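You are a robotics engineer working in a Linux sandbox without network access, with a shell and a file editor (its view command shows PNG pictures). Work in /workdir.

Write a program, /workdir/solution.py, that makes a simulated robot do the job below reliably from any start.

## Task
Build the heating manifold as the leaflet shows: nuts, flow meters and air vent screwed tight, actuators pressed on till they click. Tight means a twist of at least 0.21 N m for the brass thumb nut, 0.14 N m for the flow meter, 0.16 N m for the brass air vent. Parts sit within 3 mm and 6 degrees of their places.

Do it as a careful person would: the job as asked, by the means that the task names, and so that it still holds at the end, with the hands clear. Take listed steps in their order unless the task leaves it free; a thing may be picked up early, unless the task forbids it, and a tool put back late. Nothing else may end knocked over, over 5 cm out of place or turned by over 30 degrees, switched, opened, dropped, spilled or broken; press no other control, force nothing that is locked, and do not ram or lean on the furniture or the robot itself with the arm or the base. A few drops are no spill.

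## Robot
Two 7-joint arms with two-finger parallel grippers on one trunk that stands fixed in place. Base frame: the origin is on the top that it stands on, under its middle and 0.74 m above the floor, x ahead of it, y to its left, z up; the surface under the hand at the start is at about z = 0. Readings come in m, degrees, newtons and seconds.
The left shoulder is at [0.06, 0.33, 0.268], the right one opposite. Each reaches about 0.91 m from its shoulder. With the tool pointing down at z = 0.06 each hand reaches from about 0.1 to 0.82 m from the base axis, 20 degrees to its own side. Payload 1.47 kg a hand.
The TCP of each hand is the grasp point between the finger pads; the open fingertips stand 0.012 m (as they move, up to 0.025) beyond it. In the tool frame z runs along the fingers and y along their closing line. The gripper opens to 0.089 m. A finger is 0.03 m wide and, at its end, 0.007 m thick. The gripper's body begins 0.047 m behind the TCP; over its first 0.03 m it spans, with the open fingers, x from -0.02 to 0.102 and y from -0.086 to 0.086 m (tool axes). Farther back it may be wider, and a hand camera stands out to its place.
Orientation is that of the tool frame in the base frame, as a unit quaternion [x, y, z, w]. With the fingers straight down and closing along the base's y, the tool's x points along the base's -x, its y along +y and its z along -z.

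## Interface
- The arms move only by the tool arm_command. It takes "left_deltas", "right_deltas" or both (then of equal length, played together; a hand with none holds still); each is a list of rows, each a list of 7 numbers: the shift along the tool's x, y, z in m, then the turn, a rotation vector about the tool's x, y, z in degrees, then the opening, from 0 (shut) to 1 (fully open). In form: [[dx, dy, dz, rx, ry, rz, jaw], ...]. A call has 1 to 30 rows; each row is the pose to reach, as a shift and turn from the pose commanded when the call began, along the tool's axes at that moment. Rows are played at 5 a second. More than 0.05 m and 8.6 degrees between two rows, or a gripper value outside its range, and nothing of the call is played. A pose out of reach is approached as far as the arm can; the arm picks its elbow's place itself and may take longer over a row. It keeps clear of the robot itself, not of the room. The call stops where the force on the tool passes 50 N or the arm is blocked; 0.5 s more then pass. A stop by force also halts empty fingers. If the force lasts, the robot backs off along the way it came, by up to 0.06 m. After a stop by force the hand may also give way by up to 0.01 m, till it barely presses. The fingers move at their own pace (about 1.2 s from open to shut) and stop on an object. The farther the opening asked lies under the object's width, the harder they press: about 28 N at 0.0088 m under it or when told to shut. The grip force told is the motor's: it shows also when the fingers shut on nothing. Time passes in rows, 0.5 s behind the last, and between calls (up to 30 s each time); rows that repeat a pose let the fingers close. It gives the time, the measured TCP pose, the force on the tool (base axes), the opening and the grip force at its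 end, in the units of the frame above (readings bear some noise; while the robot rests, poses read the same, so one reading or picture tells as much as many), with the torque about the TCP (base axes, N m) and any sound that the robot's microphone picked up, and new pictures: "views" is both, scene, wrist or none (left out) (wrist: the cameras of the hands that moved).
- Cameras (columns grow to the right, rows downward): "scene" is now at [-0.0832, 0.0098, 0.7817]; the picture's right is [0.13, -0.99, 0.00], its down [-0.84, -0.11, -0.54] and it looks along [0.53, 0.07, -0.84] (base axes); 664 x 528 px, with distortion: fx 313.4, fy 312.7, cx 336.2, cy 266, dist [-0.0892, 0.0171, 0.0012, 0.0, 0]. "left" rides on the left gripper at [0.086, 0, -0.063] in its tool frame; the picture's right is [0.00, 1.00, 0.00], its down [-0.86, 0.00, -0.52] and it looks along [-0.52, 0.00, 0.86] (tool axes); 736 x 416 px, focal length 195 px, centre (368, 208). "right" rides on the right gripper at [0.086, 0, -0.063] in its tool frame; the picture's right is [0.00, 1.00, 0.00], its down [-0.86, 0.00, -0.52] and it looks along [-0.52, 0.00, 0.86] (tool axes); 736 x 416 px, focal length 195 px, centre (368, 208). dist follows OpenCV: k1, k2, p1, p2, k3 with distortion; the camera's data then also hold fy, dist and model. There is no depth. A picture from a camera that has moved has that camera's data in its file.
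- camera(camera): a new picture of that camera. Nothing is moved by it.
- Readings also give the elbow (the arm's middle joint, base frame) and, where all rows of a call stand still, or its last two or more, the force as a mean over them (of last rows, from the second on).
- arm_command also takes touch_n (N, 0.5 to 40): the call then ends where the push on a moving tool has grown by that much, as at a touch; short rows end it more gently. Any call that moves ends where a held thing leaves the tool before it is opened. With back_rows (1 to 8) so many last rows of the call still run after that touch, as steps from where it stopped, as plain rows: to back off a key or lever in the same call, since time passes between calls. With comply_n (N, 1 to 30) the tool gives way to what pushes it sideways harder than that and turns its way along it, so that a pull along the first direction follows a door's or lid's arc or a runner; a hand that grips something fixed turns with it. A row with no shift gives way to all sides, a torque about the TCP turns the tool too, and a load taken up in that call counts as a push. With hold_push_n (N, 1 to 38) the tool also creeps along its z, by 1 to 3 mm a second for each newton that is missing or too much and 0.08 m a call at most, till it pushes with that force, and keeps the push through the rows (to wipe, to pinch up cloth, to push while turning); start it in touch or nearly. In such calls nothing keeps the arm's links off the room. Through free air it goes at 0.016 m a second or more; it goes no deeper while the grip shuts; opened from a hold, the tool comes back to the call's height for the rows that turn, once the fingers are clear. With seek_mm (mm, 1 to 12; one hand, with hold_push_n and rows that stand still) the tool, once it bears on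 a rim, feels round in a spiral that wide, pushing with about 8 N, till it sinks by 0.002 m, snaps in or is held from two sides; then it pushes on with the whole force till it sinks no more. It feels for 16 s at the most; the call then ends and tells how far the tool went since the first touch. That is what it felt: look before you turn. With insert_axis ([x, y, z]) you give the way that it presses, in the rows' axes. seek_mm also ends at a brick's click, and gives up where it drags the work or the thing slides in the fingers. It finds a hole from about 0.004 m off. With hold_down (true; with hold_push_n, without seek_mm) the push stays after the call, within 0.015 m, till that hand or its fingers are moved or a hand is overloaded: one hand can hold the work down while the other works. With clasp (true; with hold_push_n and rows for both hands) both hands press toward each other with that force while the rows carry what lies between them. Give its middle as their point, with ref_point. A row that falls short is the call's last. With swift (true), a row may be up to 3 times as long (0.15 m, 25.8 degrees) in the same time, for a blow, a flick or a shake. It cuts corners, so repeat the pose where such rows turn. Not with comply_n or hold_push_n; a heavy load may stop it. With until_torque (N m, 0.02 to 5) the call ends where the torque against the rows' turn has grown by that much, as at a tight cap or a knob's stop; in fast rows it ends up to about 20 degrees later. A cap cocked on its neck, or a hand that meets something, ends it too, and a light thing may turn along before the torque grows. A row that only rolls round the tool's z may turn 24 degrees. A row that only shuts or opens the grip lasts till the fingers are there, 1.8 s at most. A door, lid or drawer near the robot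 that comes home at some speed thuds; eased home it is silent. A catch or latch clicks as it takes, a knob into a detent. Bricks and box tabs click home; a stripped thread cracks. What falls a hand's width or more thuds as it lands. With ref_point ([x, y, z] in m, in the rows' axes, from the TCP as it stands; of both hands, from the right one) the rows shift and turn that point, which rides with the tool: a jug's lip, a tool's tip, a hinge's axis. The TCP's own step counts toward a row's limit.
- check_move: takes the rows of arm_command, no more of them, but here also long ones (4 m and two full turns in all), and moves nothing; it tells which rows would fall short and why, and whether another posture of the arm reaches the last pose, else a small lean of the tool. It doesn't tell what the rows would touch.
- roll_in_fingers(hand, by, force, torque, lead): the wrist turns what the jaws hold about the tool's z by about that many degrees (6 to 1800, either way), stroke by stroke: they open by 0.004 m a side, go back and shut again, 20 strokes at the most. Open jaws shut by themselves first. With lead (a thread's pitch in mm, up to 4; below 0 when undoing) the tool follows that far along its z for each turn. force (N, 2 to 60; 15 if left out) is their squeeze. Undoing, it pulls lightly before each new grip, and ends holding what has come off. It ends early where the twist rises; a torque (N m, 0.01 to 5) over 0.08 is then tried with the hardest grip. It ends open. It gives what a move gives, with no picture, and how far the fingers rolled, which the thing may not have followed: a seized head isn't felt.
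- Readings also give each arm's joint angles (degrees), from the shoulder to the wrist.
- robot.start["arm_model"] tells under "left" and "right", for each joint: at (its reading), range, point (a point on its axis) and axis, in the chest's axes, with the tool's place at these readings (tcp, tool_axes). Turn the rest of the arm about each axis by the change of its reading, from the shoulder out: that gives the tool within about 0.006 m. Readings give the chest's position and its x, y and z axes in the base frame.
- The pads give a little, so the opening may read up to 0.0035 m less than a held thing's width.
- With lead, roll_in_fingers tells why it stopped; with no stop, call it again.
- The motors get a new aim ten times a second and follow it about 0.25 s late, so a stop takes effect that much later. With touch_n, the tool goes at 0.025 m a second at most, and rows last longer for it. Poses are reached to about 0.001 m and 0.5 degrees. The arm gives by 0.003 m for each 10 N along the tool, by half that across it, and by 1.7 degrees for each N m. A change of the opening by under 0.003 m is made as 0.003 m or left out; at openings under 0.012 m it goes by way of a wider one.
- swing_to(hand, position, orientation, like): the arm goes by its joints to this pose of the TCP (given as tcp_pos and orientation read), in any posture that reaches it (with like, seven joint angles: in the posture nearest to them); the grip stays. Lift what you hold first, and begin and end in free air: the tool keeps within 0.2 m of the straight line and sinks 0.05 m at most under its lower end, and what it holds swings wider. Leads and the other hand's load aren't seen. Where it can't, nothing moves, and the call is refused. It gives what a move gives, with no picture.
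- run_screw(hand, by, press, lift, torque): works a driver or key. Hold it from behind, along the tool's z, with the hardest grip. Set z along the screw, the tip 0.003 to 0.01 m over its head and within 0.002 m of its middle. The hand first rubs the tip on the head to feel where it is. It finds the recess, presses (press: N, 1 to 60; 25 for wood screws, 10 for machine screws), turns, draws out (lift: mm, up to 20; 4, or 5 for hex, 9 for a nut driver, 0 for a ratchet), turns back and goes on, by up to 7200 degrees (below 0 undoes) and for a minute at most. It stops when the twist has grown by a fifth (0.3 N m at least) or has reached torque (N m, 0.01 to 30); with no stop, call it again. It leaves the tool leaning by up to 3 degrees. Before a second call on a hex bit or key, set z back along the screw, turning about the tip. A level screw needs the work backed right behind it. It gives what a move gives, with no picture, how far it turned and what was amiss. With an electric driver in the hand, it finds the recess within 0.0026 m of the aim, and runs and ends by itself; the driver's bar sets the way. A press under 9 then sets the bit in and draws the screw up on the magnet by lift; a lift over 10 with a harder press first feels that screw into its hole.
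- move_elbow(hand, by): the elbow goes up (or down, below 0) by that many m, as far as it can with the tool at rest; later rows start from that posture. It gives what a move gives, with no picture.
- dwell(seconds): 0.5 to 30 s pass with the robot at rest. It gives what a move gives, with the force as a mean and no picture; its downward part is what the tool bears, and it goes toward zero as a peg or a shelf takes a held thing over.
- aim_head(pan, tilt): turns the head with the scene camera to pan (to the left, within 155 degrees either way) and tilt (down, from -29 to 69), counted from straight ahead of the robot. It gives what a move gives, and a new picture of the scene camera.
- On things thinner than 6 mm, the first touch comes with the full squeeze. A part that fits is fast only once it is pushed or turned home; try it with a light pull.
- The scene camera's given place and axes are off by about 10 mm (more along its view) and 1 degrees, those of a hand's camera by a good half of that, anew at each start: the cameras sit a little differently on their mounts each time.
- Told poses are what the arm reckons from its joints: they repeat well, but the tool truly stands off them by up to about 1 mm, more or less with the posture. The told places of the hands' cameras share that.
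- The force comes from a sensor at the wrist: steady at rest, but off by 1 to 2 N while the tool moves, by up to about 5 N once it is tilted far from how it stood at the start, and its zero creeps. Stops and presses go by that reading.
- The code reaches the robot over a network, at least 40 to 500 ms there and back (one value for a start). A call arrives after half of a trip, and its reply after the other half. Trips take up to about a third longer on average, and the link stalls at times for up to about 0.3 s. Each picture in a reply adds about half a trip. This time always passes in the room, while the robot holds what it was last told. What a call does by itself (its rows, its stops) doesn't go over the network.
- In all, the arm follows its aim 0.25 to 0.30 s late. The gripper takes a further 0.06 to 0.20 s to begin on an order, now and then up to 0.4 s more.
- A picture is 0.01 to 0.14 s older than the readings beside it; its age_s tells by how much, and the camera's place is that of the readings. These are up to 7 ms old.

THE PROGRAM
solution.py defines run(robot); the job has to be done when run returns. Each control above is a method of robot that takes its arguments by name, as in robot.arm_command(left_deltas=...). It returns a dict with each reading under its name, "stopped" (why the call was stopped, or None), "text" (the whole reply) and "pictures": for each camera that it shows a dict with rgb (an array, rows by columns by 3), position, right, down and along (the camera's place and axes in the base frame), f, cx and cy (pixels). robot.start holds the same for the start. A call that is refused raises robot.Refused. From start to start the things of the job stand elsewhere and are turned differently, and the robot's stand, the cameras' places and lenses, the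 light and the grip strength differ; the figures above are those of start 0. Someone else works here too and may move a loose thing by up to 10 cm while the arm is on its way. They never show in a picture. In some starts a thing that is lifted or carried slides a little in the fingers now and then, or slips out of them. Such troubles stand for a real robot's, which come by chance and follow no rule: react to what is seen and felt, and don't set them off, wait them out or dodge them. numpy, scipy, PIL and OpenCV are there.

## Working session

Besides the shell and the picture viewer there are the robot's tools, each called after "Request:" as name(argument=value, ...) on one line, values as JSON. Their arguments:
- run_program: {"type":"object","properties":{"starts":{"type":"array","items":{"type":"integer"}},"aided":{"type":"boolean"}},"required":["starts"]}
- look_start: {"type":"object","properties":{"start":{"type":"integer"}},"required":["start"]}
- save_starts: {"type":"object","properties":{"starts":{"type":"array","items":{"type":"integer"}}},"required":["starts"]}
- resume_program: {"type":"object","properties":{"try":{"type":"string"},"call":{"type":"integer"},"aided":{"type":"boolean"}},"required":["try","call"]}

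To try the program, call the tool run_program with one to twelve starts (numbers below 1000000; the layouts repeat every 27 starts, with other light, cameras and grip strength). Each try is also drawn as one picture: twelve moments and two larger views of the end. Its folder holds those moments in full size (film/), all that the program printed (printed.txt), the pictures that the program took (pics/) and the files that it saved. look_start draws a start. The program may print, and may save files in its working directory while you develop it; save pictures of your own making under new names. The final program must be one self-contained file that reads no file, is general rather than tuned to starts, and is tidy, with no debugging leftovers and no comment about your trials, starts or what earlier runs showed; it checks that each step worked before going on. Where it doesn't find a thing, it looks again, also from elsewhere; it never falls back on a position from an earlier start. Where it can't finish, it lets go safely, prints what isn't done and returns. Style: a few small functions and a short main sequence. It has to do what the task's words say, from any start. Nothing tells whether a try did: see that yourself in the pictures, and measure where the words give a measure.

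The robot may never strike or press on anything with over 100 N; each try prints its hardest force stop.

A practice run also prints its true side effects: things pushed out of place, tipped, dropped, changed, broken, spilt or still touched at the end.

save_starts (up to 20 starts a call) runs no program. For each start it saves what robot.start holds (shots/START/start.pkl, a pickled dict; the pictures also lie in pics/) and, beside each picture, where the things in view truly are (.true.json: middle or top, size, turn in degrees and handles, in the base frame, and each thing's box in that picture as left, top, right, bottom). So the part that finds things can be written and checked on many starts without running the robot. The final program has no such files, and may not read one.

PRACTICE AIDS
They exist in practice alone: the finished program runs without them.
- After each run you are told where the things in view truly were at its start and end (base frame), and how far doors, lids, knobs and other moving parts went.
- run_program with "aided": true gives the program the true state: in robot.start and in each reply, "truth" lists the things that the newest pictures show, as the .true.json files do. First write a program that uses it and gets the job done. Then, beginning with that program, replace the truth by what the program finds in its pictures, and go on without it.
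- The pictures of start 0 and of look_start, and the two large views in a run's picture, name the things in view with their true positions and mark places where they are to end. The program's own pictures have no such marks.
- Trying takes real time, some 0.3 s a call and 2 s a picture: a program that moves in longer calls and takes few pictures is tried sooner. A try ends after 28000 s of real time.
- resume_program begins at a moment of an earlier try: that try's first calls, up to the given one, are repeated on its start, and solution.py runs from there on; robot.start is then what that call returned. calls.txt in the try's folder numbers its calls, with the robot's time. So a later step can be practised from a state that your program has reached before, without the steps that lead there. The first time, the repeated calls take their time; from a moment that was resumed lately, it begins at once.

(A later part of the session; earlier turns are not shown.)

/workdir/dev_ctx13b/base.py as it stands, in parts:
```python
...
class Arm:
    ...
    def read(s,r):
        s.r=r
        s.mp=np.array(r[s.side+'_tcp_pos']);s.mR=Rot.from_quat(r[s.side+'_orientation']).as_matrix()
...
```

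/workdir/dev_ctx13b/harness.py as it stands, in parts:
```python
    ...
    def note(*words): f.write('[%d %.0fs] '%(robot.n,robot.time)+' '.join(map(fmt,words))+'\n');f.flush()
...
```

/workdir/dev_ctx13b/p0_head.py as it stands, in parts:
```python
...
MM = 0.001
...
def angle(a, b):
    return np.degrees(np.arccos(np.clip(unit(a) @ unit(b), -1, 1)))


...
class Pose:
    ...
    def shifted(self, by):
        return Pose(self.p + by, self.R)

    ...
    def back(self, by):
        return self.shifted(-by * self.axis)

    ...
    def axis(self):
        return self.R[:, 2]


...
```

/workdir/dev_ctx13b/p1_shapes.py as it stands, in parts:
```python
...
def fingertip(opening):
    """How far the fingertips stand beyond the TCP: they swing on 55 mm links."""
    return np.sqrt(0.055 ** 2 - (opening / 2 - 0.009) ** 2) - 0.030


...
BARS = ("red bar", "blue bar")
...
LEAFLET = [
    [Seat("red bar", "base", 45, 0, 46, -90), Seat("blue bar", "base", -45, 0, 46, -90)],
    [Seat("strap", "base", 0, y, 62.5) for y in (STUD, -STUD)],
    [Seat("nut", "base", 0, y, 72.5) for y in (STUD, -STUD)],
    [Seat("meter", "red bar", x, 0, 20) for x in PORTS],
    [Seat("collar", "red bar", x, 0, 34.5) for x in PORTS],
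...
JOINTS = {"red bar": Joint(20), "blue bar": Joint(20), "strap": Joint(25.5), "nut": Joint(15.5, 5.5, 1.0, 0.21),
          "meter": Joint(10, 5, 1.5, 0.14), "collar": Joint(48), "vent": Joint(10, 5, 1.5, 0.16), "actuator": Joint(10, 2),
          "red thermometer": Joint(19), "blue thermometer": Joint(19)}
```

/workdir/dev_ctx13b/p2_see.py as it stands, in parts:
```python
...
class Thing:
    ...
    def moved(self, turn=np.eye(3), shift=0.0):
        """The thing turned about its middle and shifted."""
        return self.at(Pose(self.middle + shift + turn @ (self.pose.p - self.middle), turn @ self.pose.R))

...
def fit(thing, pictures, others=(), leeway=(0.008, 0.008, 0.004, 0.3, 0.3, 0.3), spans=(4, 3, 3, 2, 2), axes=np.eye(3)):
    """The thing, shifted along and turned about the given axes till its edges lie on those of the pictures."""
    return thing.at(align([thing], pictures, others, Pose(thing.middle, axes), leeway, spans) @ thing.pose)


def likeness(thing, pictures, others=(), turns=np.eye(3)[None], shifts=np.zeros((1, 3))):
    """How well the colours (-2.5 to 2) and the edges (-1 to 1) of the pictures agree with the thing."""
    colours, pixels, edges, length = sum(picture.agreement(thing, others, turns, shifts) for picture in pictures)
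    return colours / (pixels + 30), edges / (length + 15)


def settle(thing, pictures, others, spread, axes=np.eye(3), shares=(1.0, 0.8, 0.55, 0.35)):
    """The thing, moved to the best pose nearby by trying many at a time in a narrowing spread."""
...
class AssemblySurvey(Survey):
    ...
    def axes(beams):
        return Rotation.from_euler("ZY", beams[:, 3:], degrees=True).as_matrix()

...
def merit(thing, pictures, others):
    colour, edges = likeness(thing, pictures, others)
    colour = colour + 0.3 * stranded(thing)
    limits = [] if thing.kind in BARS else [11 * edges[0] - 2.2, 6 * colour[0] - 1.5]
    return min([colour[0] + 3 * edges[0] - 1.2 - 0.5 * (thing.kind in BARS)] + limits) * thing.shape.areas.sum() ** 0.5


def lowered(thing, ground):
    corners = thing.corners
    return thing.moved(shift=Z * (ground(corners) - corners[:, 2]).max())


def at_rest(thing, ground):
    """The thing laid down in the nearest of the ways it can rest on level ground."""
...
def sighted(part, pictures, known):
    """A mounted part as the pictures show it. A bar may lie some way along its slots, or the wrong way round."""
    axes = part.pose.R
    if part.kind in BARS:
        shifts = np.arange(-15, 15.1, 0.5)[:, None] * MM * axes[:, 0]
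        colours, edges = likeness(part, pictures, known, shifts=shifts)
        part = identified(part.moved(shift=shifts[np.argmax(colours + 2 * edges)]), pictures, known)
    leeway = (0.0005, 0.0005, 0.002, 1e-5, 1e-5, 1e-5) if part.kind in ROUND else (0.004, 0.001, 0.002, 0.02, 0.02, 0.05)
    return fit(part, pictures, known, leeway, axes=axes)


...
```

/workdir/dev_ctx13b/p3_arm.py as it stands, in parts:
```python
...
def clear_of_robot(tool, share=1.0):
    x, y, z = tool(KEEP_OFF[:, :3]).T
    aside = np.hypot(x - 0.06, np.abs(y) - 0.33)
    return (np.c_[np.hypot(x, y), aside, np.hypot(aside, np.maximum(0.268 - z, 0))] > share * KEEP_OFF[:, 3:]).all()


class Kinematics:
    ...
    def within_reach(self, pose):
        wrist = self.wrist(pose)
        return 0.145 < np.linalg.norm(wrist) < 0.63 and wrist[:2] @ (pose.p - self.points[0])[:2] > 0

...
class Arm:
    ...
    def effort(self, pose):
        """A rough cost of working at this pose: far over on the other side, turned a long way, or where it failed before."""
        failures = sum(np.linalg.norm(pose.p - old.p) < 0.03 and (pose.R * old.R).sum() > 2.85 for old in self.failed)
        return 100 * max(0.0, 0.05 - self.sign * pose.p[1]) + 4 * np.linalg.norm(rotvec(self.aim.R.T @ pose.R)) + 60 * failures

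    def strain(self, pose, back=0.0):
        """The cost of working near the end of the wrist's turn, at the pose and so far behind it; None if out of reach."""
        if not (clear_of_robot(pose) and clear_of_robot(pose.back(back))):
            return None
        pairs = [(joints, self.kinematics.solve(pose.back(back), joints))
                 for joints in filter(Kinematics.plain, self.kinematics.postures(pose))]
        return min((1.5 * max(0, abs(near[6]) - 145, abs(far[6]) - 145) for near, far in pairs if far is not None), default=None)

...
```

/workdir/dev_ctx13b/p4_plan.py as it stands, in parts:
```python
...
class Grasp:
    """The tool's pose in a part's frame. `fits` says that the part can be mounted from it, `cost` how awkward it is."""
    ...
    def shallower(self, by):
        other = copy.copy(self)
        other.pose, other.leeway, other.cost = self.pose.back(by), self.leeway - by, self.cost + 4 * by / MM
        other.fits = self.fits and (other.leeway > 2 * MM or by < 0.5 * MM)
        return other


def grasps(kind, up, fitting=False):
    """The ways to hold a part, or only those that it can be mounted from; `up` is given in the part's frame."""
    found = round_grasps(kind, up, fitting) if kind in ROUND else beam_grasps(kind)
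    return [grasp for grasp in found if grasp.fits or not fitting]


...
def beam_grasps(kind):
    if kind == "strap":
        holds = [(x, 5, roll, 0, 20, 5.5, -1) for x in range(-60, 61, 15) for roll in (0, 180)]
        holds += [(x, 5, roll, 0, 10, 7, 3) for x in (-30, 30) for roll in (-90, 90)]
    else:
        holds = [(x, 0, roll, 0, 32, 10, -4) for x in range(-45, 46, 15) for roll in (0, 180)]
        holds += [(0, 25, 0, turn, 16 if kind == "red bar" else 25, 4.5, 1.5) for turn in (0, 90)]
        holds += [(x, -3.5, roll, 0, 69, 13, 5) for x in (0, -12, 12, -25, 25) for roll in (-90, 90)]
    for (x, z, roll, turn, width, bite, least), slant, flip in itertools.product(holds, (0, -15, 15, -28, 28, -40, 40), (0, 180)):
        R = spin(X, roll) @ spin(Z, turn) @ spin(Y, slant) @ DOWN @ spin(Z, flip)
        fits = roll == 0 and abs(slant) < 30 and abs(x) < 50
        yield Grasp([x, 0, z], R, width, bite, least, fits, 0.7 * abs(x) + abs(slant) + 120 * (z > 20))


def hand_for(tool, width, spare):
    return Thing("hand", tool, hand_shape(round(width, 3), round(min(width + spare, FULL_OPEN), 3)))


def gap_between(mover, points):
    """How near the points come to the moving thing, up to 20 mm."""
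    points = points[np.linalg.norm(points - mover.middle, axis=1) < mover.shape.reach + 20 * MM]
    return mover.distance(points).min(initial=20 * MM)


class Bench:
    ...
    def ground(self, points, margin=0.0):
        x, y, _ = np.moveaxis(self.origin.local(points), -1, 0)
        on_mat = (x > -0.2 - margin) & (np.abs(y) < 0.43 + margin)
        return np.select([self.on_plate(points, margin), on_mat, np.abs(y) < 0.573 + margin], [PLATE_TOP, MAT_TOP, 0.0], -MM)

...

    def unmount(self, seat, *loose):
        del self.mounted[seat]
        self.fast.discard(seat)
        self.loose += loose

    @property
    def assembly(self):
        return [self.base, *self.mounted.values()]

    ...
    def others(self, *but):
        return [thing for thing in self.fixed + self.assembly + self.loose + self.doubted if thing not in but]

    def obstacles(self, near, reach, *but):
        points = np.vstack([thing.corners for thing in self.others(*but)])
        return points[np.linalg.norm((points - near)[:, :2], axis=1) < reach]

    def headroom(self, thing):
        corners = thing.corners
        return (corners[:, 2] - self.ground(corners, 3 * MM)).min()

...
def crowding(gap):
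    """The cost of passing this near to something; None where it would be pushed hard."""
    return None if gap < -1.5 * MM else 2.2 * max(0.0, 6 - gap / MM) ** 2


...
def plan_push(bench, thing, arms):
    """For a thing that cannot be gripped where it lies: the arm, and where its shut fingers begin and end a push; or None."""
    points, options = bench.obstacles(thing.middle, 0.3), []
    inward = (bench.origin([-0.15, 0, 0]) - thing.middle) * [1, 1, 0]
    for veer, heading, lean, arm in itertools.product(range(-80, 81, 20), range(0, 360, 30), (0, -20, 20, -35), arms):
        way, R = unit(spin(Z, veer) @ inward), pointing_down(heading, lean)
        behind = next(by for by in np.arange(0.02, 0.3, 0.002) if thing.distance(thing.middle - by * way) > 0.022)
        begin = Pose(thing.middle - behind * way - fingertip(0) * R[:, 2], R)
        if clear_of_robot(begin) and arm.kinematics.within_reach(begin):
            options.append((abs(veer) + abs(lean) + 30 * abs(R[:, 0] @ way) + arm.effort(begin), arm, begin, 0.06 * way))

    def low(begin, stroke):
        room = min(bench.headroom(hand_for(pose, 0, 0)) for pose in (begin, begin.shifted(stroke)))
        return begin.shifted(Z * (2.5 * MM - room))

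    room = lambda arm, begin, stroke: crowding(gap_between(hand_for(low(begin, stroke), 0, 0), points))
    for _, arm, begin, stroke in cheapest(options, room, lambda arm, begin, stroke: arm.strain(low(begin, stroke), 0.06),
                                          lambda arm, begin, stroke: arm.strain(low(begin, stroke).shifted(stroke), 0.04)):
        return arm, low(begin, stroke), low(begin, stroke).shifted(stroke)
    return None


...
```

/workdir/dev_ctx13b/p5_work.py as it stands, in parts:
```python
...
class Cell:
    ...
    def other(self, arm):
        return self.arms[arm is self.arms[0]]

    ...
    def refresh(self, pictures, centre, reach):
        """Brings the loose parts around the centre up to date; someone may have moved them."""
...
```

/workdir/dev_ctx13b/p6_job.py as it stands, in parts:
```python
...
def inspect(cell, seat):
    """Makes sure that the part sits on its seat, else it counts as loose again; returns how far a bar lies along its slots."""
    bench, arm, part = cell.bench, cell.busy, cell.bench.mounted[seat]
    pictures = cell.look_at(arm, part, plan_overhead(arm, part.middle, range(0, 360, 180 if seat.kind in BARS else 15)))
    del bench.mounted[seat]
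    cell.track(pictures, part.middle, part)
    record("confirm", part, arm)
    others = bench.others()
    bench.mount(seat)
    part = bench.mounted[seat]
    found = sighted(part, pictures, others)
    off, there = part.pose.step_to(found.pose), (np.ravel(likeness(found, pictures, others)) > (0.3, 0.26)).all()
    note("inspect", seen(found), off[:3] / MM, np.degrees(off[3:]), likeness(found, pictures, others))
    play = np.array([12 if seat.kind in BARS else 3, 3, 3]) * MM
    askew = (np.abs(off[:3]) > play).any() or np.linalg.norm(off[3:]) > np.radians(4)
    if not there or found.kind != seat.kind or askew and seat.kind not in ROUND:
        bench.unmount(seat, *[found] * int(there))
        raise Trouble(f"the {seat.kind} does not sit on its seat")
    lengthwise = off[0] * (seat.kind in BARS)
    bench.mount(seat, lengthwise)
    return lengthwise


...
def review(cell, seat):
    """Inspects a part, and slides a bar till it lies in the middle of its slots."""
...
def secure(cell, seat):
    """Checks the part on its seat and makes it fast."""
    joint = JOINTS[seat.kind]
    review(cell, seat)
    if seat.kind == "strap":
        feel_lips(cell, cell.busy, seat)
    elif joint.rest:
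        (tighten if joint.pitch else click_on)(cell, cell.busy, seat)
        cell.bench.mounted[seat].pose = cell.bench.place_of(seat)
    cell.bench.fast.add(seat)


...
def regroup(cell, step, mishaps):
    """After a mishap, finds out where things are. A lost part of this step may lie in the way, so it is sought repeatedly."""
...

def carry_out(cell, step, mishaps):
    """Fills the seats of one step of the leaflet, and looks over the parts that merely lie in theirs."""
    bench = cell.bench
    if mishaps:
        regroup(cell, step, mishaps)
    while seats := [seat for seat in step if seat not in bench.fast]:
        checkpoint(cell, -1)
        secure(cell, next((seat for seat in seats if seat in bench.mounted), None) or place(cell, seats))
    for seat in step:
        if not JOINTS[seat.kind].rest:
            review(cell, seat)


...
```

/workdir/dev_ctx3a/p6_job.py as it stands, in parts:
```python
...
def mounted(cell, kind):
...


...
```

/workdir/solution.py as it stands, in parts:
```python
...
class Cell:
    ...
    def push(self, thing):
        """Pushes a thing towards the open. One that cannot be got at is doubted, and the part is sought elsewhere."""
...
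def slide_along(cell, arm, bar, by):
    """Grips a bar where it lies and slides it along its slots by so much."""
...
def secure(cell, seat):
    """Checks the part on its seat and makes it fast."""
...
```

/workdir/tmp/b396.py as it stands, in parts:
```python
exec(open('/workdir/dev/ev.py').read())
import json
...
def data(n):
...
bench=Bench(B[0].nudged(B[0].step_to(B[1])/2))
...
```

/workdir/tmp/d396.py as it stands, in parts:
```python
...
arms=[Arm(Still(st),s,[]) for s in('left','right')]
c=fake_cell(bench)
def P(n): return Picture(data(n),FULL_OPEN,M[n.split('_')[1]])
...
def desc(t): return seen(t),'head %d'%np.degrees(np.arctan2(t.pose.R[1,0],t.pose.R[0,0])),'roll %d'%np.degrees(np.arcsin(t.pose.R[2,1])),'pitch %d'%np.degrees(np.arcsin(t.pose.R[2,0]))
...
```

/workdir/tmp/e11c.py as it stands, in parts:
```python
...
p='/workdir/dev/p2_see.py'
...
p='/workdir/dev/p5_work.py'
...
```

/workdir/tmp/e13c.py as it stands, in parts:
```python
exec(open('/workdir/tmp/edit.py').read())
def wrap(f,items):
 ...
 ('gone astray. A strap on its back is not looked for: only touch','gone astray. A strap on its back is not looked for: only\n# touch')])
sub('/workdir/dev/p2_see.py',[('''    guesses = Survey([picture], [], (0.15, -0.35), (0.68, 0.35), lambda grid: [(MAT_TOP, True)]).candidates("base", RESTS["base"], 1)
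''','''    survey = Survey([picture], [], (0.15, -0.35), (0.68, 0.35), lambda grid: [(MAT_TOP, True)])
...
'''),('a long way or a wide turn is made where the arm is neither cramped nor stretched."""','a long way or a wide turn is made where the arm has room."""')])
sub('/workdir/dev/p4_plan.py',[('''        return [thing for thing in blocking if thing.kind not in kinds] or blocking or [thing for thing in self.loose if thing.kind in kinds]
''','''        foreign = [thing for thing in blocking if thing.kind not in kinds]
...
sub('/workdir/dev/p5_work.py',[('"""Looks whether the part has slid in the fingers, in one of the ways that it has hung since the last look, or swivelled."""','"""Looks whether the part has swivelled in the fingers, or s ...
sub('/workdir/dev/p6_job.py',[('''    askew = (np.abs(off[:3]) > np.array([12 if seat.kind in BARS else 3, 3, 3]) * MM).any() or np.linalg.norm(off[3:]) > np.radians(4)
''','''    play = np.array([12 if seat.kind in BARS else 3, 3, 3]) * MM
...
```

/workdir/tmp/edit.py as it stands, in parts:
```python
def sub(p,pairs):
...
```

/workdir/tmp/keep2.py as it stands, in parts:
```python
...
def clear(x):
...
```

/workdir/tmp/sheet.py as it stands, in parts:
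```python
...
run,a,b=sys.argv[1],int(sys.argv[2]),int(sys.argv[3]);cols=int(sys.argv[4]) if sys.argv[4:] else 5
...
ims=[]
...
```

```bash
cd /workdir; export OMP_NUM_THREADS=1 OPENBLAS_NUM_THREADS=1; cat > tmp/e396.py <<'E'
exec(open('/workdir/tmp/d396.py').read().split("ns=")[0])
old=next(t for t in bench.loose if t.kind=='strap')
c.refresh([P('209_left'),P('212_left')],old.middle,0.15)
thing=next(t for t in bench.loose if t.kind=='strap');print(desc(thing));arm=arms[0]
points=bench.obstacles(thing.middle,0.25,thing)
for full in grasps('strap',Z):
    tool=thing.pose@full.pose;tilt=angle(tool.axis,-Z)
    if tilt<46 and clear_of_robot(tool,0.93):
        spare=0.009;half=full.width/2
        tips = tool([[x * MM, y, fingertip(full.width)] for x in range(-15, 16, 5) for y in np.outer((-1, 1), (half, half + spare / 2 + 7 * MM)).flat])
        grasp = full.shallower(max(0.0, (bench.ground(tips, 3 * MM) + 1.8 * MM - tips[:, 2]).max() / -tool.axis[2]))
        tool=thing.pose@grasp.pose;hand=hand_for(tool,grasp.width,spare)
        print(np.round(full.pose.p*1000),np.round(tool.R[:,0],1),'tilt %d'%tilt,'leeway %.1f'%(grasp.leeway*1000),'clear',clear_of_robot(tool),clear_of_robot(tool.back(.07)),'reach',arm.kinematics.within_reach(tool),'gap %.0f'%(gap_between(hand,points)*1000),'head %.1f'%(bench.headroom(hand)*1000),'strain',arm.strain(tool,0.07))
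E
python3 tmp/e396.py
```

```text
left [0.35778992 0.09913061 0.01499834] 0.3399312807857059
right [0.35783715 0.09990758 0.01499845] 0.386268241601369
('strap(168,367,16|3)', 'head 87', 'roll 3', 'pitch 0')
[28.  0. 20.] [ 0.  -0.8  0.6] tilt 40 leeway -3.5 clear True True reach True gap 20 head 2.0 strain 29.195183030484813
[28.  0. 20.] [-0.   0.8 -0.6] tilt 40 leeway -3.5 clear True True reach True gap 20 head 0.5 strain 0.0
[39.  0. 22.] [-0.  -0.9  0.5] tilt 28 leeway -0.0 clear True True reach True gap 20 head 2.0 strain 18.76022073062741
[39.  0. 22.] [ 0.   0.9 -0.5] tilt 28 leeway -0.0 clear True True reach True gap 20 head 2.0 strain 0.0
[43.  0. 20.] [ 0.  -0.8  0.6] tilt 40 leeway -3.6 clear True True reach True gap 20 head 2.0 strain 30.198790817545046
[43.  0. 20.] [-0.   0.8 -0.6] tilt 40 leeway -3.6 clear True True reach True gap 20 head 0.5 strain 0.0
[50.  0. 24.] [-0.  -1.   0.3] tilt 15 leeway 3.3 clear False False reach False gap 20 head 2.0 strain None
[50.  0. 24.] [ 0.   1.  -0.3] tilt 15 leeway 3.3 clear False False reach False gap 20 head 2.0 strain None
[54.  0. 22.] [-0.  -0.9  0.5] tilt 28 leeway -0.0 clear True True reach True gap 20 head 2.0 strain 20.94408034701435
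[54.  0. 22.] [ 0.   0.9 -0.5] tilt 28 leeway -0.0 clear True True reach True gap 20 head 2.0 strain 0.0
[58.  0. 20.] [ 0.  -0.8  0.6] tilt 40 leeway -3.6 clear True True reach True gap 20 head 2.0 strain 31.044307951627246
[58.  0. 20.] [-0.   0.8 -0.6] tilt 40 leeway -3.6 clear True True reach True gap 20 head 2.0 strain 0.0
[65.  0. 24.] [-0.  -1.   0.3] tilt 15 leeway 3.3 clear True True reach False gap 20 head 2.0 strain None
[65.  0. 24.] [ 0.   1.  -0.3] tilt 15 leeway 3.3 clear True True reach False gap 20 head 2.0 strain None
[69.  0. 22.] [-0.  -0.9  0.5] tilt 28 leeway -0.1 clear True True reach True gap 20 head 2.0 strain 22.795087829639698
[69.  0. 22.] [ 0.   0.9 -0.5] tilt 28 leeway -0.1 clear True True reach True gap 20 head 2.0 strain 0.0
[73.  0. 20.] [ 0.  -0.8  0.6] tilt 40 leeway -3.6 clear True True reach True gap 20 head 2.0 strain 31.7613701349496
[73.  0. 20.] [-0.   0.8 -0.6] tilt 40 leeway -3.6 clear True True reach True gap 20 head 2.0 strain 0.0
```

```bash
cd /workdir; export OMP_NUM_THREADS=1 OPENBLAS_NUM_THREADS=1; grep -n "" runs/031_start342/notes.txt | sed -n 100,122p | cut -c1-250; cat > tmp/f396.py <<'E'
exec(open('/workdir/tmp/d396.py').read().split("ns=")[0])
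ns='219 221 223 225 231 233 235 237 245 247 249 251 257 260 266 268 276 278 280 282 288 290 292 295 298 301 308 310 318 320 323 325 329 331'.split()
for a,bb in zip(ns[::2],ns[1::2]):
    old=next(t for t in bench.loose if t.kind=='strap');pics=[P(a+'_left'),P(bb+'_left')]
    c.refresh(pics,old.middle,0.15)
    t=next((t for t in bench.loose if t.kind=='strap'),None);others=bench.others(t)
    lev=at_rest(t,bench.ground);ray=t.middle-np.mean([p.camera.p for p in pics],0)
    lev=lowered(lev.moved(shift=ray*(lev.middle-t.middle)[2]/ray[2]*[1,1,0]),bench.ground)
    lev=fit(settle(lev,pics,others,np.array([.003,.003,.0003,.003,.003,.03]),lev.pose.R),pics,others,(0.008,0.008,0.0005,0.003,0.003,0.3),(3,2,2))
    print(a,*desc(t),'%.3f'%merit(t,pics,others),np.ravel(likeness(t,pics,others)).round(2),'|',*desc(lev),'%.3f'%merit(lev,pics,others),np.ravel(likeness(lev,pics,others)).round(2))
E
python3 tmp/f396.py
```

```text
100:[365 791s] hold nut(172,36,84|0){-0.8,-1.1,0.6|0} [1.46,0.26] 27.6
101:[368 796s] hold nut(359,189,128|0){-0.6,-1.1,0.5|0} [1.43,0.14] 27.6
102:[368 796s] track [-0.29,1.01] -0.0321 base [358.0,101.3] [1.09,0.62] [1.13,0.42] [1.64,0.48]
103:[370 801s] poke [0.0,0.0] 5.77 [0.28,-1.26] [0.3,-3.4,0.5]
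104:[376 808s] track [-0.21,0.29] 0.195 base [358.1,101.6] [0.71,0.62] [1.32,0.47] [1.67,0.47]
105:[376 808s] inspect nut(358,189,98|0){0.0,-1.4,2.0|0} [-0.3,-0.2,-2.0] [0.0,-0.0,-0.0] [1.72,0.52]
106:[379 879s] roll [357.7,187.8,120.6]  | fingers rolled: 920.0 | strokes: 6
107:[380 942s] roll [357.9,187.7,118.0]  | fingers rolled: 900.0 | strokes: 6
108:[381 980s] roll [357.6,187.8,117.1]  | fingers rolled: 320.0 | strokes: 4 | stopped: it turns too hard, or the strokes slip, at about 0.30 N m
109:[383 983s] TROUBLE the nut did not get tight
110:[387 988s] === step 4
111:[391 991s] track [0.24,-0.06] 0.185 base [358.6,101.6] [0.78,0.58] [1.42,0.48] [1.69,0.45]
112:[391 991s] inspect nut(359,189,99|0){-0.6,-1.0,-4.7|0} [0.14,-0.61,-1.27] [0.0,0.0,0.0] [1.52,0.42]
113:[394 1012s] roll [359.6,189.0,122.7]  | fingers rolled: 1.0 | strokes: 2 | stopped: the twist at the wrist rose to the torque asked for
114:[395 1025s] roll [359.9,189.1,122.6]  | fingers rolled: 1.0 | strokes: 2 | stopped: the twist at the wrist rose to the torque asked for
115:[397 1027s] === step 5
116:[403 1036s] take nut(149,-123,9|35){0.3,-0.9,2.1|3} left tilt 0 cost 108 fits 0 spare 16
117:[409 1047s] hold nut(148,-122,77|35){-0.3,-0.9,1.6|3} [1.69,0.58] 27.2
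118:[414 1062s] laid down nut(194,41,17|13){-21.6,-5.6,-1.4|-13}
119:[418 1067s] take nut(196,41,16|0){0.5,-0.1,0.1|0} left tilt 0 cost 1 fits 1 spare 16
120:[424 1078s] hold nut(197,42,84|0){0.1,-0.6,0.3|0} [1.6,0.43] 27.2
121:[427 1082s] hold nut(359,15,128|0){0.3,0.1,0.2|0} [1.44,0.22] 27.2
122:[427 1082s] track [-0.6,-1.59] -0.221 base [358.3,100.0] [1.13,0.65] [0.95,0.46] [1.54,0.46]
left [0.35778992 0.09913061 0.01499834] 0.3399312807857059
right [0.35783715 0.09990758 0.01499845] 0.386268241601369
219 strap(153,300,5|13) head 80 roll -12 pitch 1 0.077 [1.53 0.27] | strap(167,319,16|0) head 81 roll 0 pitch 0 0.011 [1.14 0.21]
223 strap(160,308,10|23) head 80 roll -22 pitch 3 0.086 [1.26 0.28] | strap(167,318,16|0) head 81 roll 0 pitch 0 -0.012 [0.98 0.19]
231 strap(177,314,20|29) head 81 roll -29 pitch 0 0.169 [1.39 0.54] | strap(168,324,16|0) head 82 roll 0 pitch 0 -0.078 [1.05 0.12]
235 strap(177,320,19|29) head 81 roll -28 pitch 0 0.204 [1.57 0.6 ] | strap(169,329,17|0) head 81 roll 0 pitch 0 -0.015 [1.33 0.19]
245 strap(184,315,20|30) head 74 roll -30 pitch 0 0.165 [1.72 0.41] | strap(183,309,16|0) head 73 roll 0 pitch 0 0.108 [1.04 0.44]
249 strap(187,320,21|31) head 74 roll -31 pitch 0 0.168 [1.74 0.41] | strap(186,319,17|0) head 74 roll 0 pitch 0 0.129 [1.11 0.49]
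257 strap(192,306,27|31) head 74 roll -30 pitch 0 0.101 [0.59 0.56] | strap(167,287,17|0) head 74 roll 0 pitch 0 0.021 [0.74 0.23]
266 strap(189,295,28|32) head 75 roll -31 pitch -1 0.101 [1.04 0.41] | strap(168,280,16|0) head 74 roll 0 pitch 0 0.067 [1.09 0.27]
276 strap(174,294,19|36) head 69 roll -35 pitch 5 0.095 [0.79 0.47] | strap(167,280,16|0) head 66 roll 0 pitch 0 -0.047 [0.24 0.15]
280 strap(172,282,20|36) head 71 roll -35 pitch 3 0.134 [0.94 0.56] | strap(165,272,16|0) head 67 roll 0 pitch 0 -0.039 [0.26 0.17]
288 strap(164,272,18|33) head 74 roll -32 pitch 0 0.089 [0.94 0.4 ] | strap(152,264,16|0) head 72 roll 0 pitch 0 0.006 [0.6  0.22]
292 strap(160,261,17|29) head 67 roll -28 pitch 3 0.118 [1.14 0.44] | strap(149,249,16|0) head 70 roll 0 pitch 0 -0.033 [0.91 0.17]
298 strap(165,258,8|31) head 65 roll -30 pitch 1 0.198 [1.87 0.48] | strap(150,241,16|0) head 65 roll 0 pitch 0 0.155 [1.57 0.43]
308 strap(157,255,16|31) head 66 roll -30 pitch 4 0.138 [1.49 0.39] | strap(158,249,16|0) head 69 roll 0 pitch 0 0.062 [0.97 0.3 ]
318 strap(155,243,21|30) head 69 roll -29 pitch 2 0.102 [0.74 0.52] | strap(141,235,16|0) head 72 roll 0 pitch 0 0.007 [0.71 0.21]
323 strap(158,242,10|30) head 67 roll -29 pitch 2 0.183 [1.78 0.46] | strap(143,224,16|0) head 66 roll 0 pitch 0 0.144 [1.71 0.34]
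329 strap(150,237,16|0) head 67 roll 0 pitch 0 0.015 [1.13 0.21] | strap(147,228,16|0) head 68 roll 0 pitch 0 0.060 [1.22 0.26]
```

```bash
cd /workdir; cat tmp/edit.py; cp -r dev dev_ctx14a; cat > tmp/ed1.py <<'E'
exec(open('/workdir/tmp/edit.py').read())
sub('/workdir/dev/p4_plan.py',[
('''        yield Grasp([x, 0, z], R, width, bite, least, fits, 0.7 * abs(x) + abs(slant) + 120 * (z > 20))
''','''        cost = 0.7 * abs(x) + abs(slant) + 120 * (z > 20)
        yield Grasp([x, 0, z], R, width, bite, least, fits, cost)
        if kind == "strap" and abs(slant) > 20:  # the corners of slanted fingers reach deep enough to carry it
            yield Grasp([x, 0, z], R, width, bite, least - 4, False, cost + 20)
'''),
('''    points, options = bench.obstacles(thing.middle, 0.3), []
    inward''','''    points, options = bench.obstacles(thing.middle, 0.3), []
    standing = bench.obstacles(thing.middle, 0.35, *bench.loose)
    inward'''),
('''            options.append((abs(veer) + abs(lean) + 30 * abs(R[:, 0] @ way) + arm.effort(begin), arm, begin, 0.06 * way))
''','''            cost = abs(veer) + abs(lean) + 30 * abs(R[:, 0] @ way) + arm.effort(begin)
            options += [(cost, arm, begin, 0.06 * way), (cost + 60, arm, begin, 0.035 * way)]
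'''),
('''    room = lambda arm, begin, stroke: crowding(gap_between(hand_for(low(begin, stroke), 0, 0), points))
''','''    def room(arm, begin, stroke):
        hands = [hand_for(low(begin, stroke).shifted(share * stroke), 0, 0) for share in np.linspace(0, 1, 5)]
        return crowding(min(gap_between(hands[0], points), *(gap_between(hand, standing) - 2 * MM for hand in hands[1:])))

'''),
('''    def unmount(self, seat, *loose):
        del self.mounted[seat]
        self.fast.discard(seat)
        self.loose += loose
''','''    def unmount(self, seat, *loose):
        """Notes that the seat is empty and these things are loose. Straps have to come off before a bar is set anew."""
        del self.mounted[seat]
        self.fast.discard(seat)
        self.loose += loose
        for strap in [other for other in self.mounted if other.kind == "strap" and seat.kind in BARS]:
            self.unmount(strap, self.mounted[strap].moved())
'''),
])
sub('/workdir/dev/p2_see.py',[('np.arange(-15, 15.1, 0.5)[:, None] * MM * axes[:, 0]','np.arange(-20, 20.1, 0.5)[:, None] * MM * axes[:, 0]')])
sub('/workdir/dev/p6_job.py',[
('12 if seat.kind in BARS else 3','22 if seat.kind in BARS else 3'),
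('''    """Checks the part on its seat and makes it fast."""
    joint = JOINTS[seat.kind]
    review(cell, seat)
''','''    """Checks the part on its seat and makes it fast. Under a strap, the bars may have been nudged along their slots."""
    joint = JOINTS[seat.kind]
    for due in [*LEAFLET[0], seat] if seat.kind == "strap" else [seat]:
        review(cell, due)
'''),
('''def carry_out(cell, step, mishaps):
    """Fills the seats of one step of the leaflet, and looks over the parts that merely lie in theirs."""
    bench = cell.bench
    if mishaps:
        regroup(cell, step, mishaps)
    while seats := [seat for seat in step if seat not in bench.fast]:
''','''def open_seats(bench, last):
    """The seats of the earliest step, up to this one, that are still to be done."""
    steps = ([seat for seat in step if seat not in bench.fast] for step in LEAFLET[:LEAFLET.index(last) + 1])
    return next(filter(None, steps), [])


def carry_out(cell, step, mishaps):
    """Fills the seats of one step of the leaflet, and looks over the parts that merely lie in theirs."""
    bench = cell.bench
    if mishaps:
        regroup(cell, open_seats(bench, step), mishaps)
    while seats := open_seats(bench, step):
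'''),
])
E
python3 tmp/ed1.py; export OMP_NUM_THREADS=1 OPENBLAS_NUM_THREADS=1; python3 tmp/d396.py; cat tmp/inj.py
```

```text
def sub(p,pairs):
    s=open(p).read()
    for a,b in pairs:
        assert s.count(a)==1,(p,a,s.count(a))
        s=s.replace(a,b)
    open(p,'w').write(s)
def between(p,a,b,new):
    s=open(p).read();i=s.index(a);j=s.index(b,i) if b else len(s)
    open(p,'w').write(s[:i]+new+s[j:])
left [0.35778992 0.09913061 0.01499834] 0.3399312807857059
right [0.35783715 0.09990758 0.01499845] 0.386268241601369
209 strap(168,367,16|3) head 87 roll 3 pitch 0 (201, 'left', array([42.,  0., 28.]), 'tilt', 28, False)
219 strap(153,300,4|13) head 79 roll -12 pitch 1 None
223 strap(157,308,9|21) head 82 roll -21 pitch 2 None
    push left [210. 387.  40.] [-16. -31.   0.] tilt 35 gaps [13, 10, 8, 6, 4]
231 strap(170,315,17|28) head 91 roll -27 pitch -5 None
    push left [215. 369.  40.] [-18. -30.   0.] tilt 35 gaps [15, 13, 10, 8, 5]
235 strap(174,323,17|29) head 85 roll -29 pitch -2 None
    push left [206. 411.  40.] [-12. -59.   0.] tilt 35 gaps [10, 8, 7, 5, 3]
245 strap(185,317,20|30) head 74 roll -30 pitch 0 None
    push left [221. 404.  40.] [-15. -58.   0.] tilt 35 gaps [19, 17, 14, 12, 10]
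249 strap(187,320,21|31) head 74 roll -31 pitch 0 None
    push left [223. 407.  40.] [-15. -58.   0.] tilt 35 gaps [18, 18, 16, 13, 11]
257 strap(192,305,27|31) head 74 roll -30 pitch 0 None
    push left [199. 391.  40.] [  5. -60.   0.] tilt 35 gaps [6, 7, 8, 8, 9]
266 strap(188,295,28|31) head 76 roll -31 pitch -1 None
    push left [224. 382.  40.] [-15. -58.   0.] tilt 35 gaps [17, 19, 16, 14, 12]
276 strap(174,293,19|36) head 69 roll -35 pitch 5 None
    push left [233. 371.  40.] [-30. -52.   0.] tilt 35 gaps [11, 17, 17, 12, 8]
280 strap(171,280,20|36) head 71 roll -35 pitch 3 None
    push left [228. 359.  40.] [-29. -53.   0.] tilt 35 gaps [14, 19, 15, 11, 6]
288 strap(167,268,21|30) head 68 roll -29 pitch 3 (220, 'left', array([-71.,   0.,  27.]), 'tilt', 42, False)
292 strap(159,257,17|29) head 67 roll -28 pitch 3 (260, 'left', array([-74.,   0.,  31.]), 'tilt', 42, False)
298 strap(165,256,9|31) head 65 roll -30 pitch 1 None
    push left [225. 304.  40.] [-42. -43.   0.] tilt 35 gaps [18, 20, 20, 20, 20]
308 strap(156,253,16|31) head 66 roll -30 pitch 4 None
    push left [122. 235.  40.] [59.  9.  0.] tilt 35 gaps [20, 20, 20, 20, 11]
318 strap(154,240,20|30) head 69 roll -29 pitch 3 (122, 'left', array([-41.,   0.,  25.]), 'tilt', 42, np.True_)
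323 strap(156,239,10|29) head 67 roll -29 pitch 3 None
    push left [132. 244.  40.] [ 52. -30.   0.] tilt 35 gaps [20, 20, 20, 20, 9]
329 strap(149,233,15|38) head 68 roll -37 pitch 3 None
    push left [124. 237.  40.] [ 54. -27.   0.] tilt 35 gaps [20, 20, 20, 20, 15]
337 strap(184,199,13|2) head 56 roll 0 pitch 2 (78, 'right', array([-45.,   0.,  28.]), 'tilt', 2, np.True_)

# practice only: lets parts fall over the base to exercise the recovery
_play, _init, CELLS = Arm.play, Cell.__init__, []
def _cell(self, robot):
    _init(self, robot); CELLS.append(self)
Cell.__init__ = _cell
import os, zlib
DICE = np.random.default_rng(zlib.crc32(os.getcwd().encode()))
PLAN = {}
def _inject(self, poses, **options):
    if self.held and not options and len(poses) > 3 and PLAN.get(self.held.kind) and not CELLS[0].other(self).held and self.grasp.fits:
        over = [k for k, p in enumerate(poses[:-1]) if CELLS[0].bench.on_plate(p.p, 0.0) and p.p[2] > 0.11]
        if over and PLAN[self.held.kind].pop():
            _play(self, poses[:DICE.choice(over) + 1])
            held, opening = self.held, self.opening
            note("INJECT", held.kind, self.pose.p / MM)
            self.held, self.opening = None, self.width + 0.02
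            _play(self, [self.aim])
            self.held, self.opening = held, opening
            _play(self, [self.aim])
            note("INJECT FAILED")
    return _play(self, poses, **options)
Arm.play = _inject
def early(robot):
    PLAN.update({'red bar': [DICE.random() < .45], 'blue bar': [DICE.random() < .45], 'strap': [True, False, True]})
    del LEAFLET[2:]
    run(robot)
def late(robot):
    for kind in DICE.choice(['nut', 'meter', 'collar', 'vent', 'actuator', 'red thermometer'], 3, replace=False):
        PLAN[kind] = [True] + [False] * int(DICE.integers(PARTS[kind]))
    run(robot)
```

```bash
cd /workdir; cat > tmp/inj2.py <<'E'

# practice only: nudges a bar along its slots while the straps go on, to exercise the review
import os, zlib
DICE = np.random.default_rng(zlib.crc32(os.getcwd().encode()))
_place, WHEN = place, [int(DICE.integers(2))]
def place(cell, seats):
    straps = sum(seat.kind == "strap" for seat in cell.bench.fast)
    def nudge():
        WHEN.clear()
        bar, by = cell.bench.mounted[LEAFLET[0][int(DICE.integers(2))]], DICE.choice([-17, -14, -8, 5, 13, 17]) * MM
        note("INJECT", bar.kind, by / MM)
        slide_along(cell, cell.busy, bar, by)
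    if seats[0].kind == "strap" and straps == 1 and WHEN == [0]:
        nudge()
    seat = _place(cell, seats)
    if seat.kind == "strap" and straps == 1 and WHEN == [1]:
        nudge()
    return seat
def early(robot):
    del LEAFLET[3:]
    run(robot)
E
python3 tmp/mk.py - - early tmp/inj2.py; cat solution.py
```

```text
import sys;sys.path.insert(0,'/workdir/dev')
import harness
def run(robot): harness.launch(robot,'early',open('/workdir/tmp/inj2.py').read())
```

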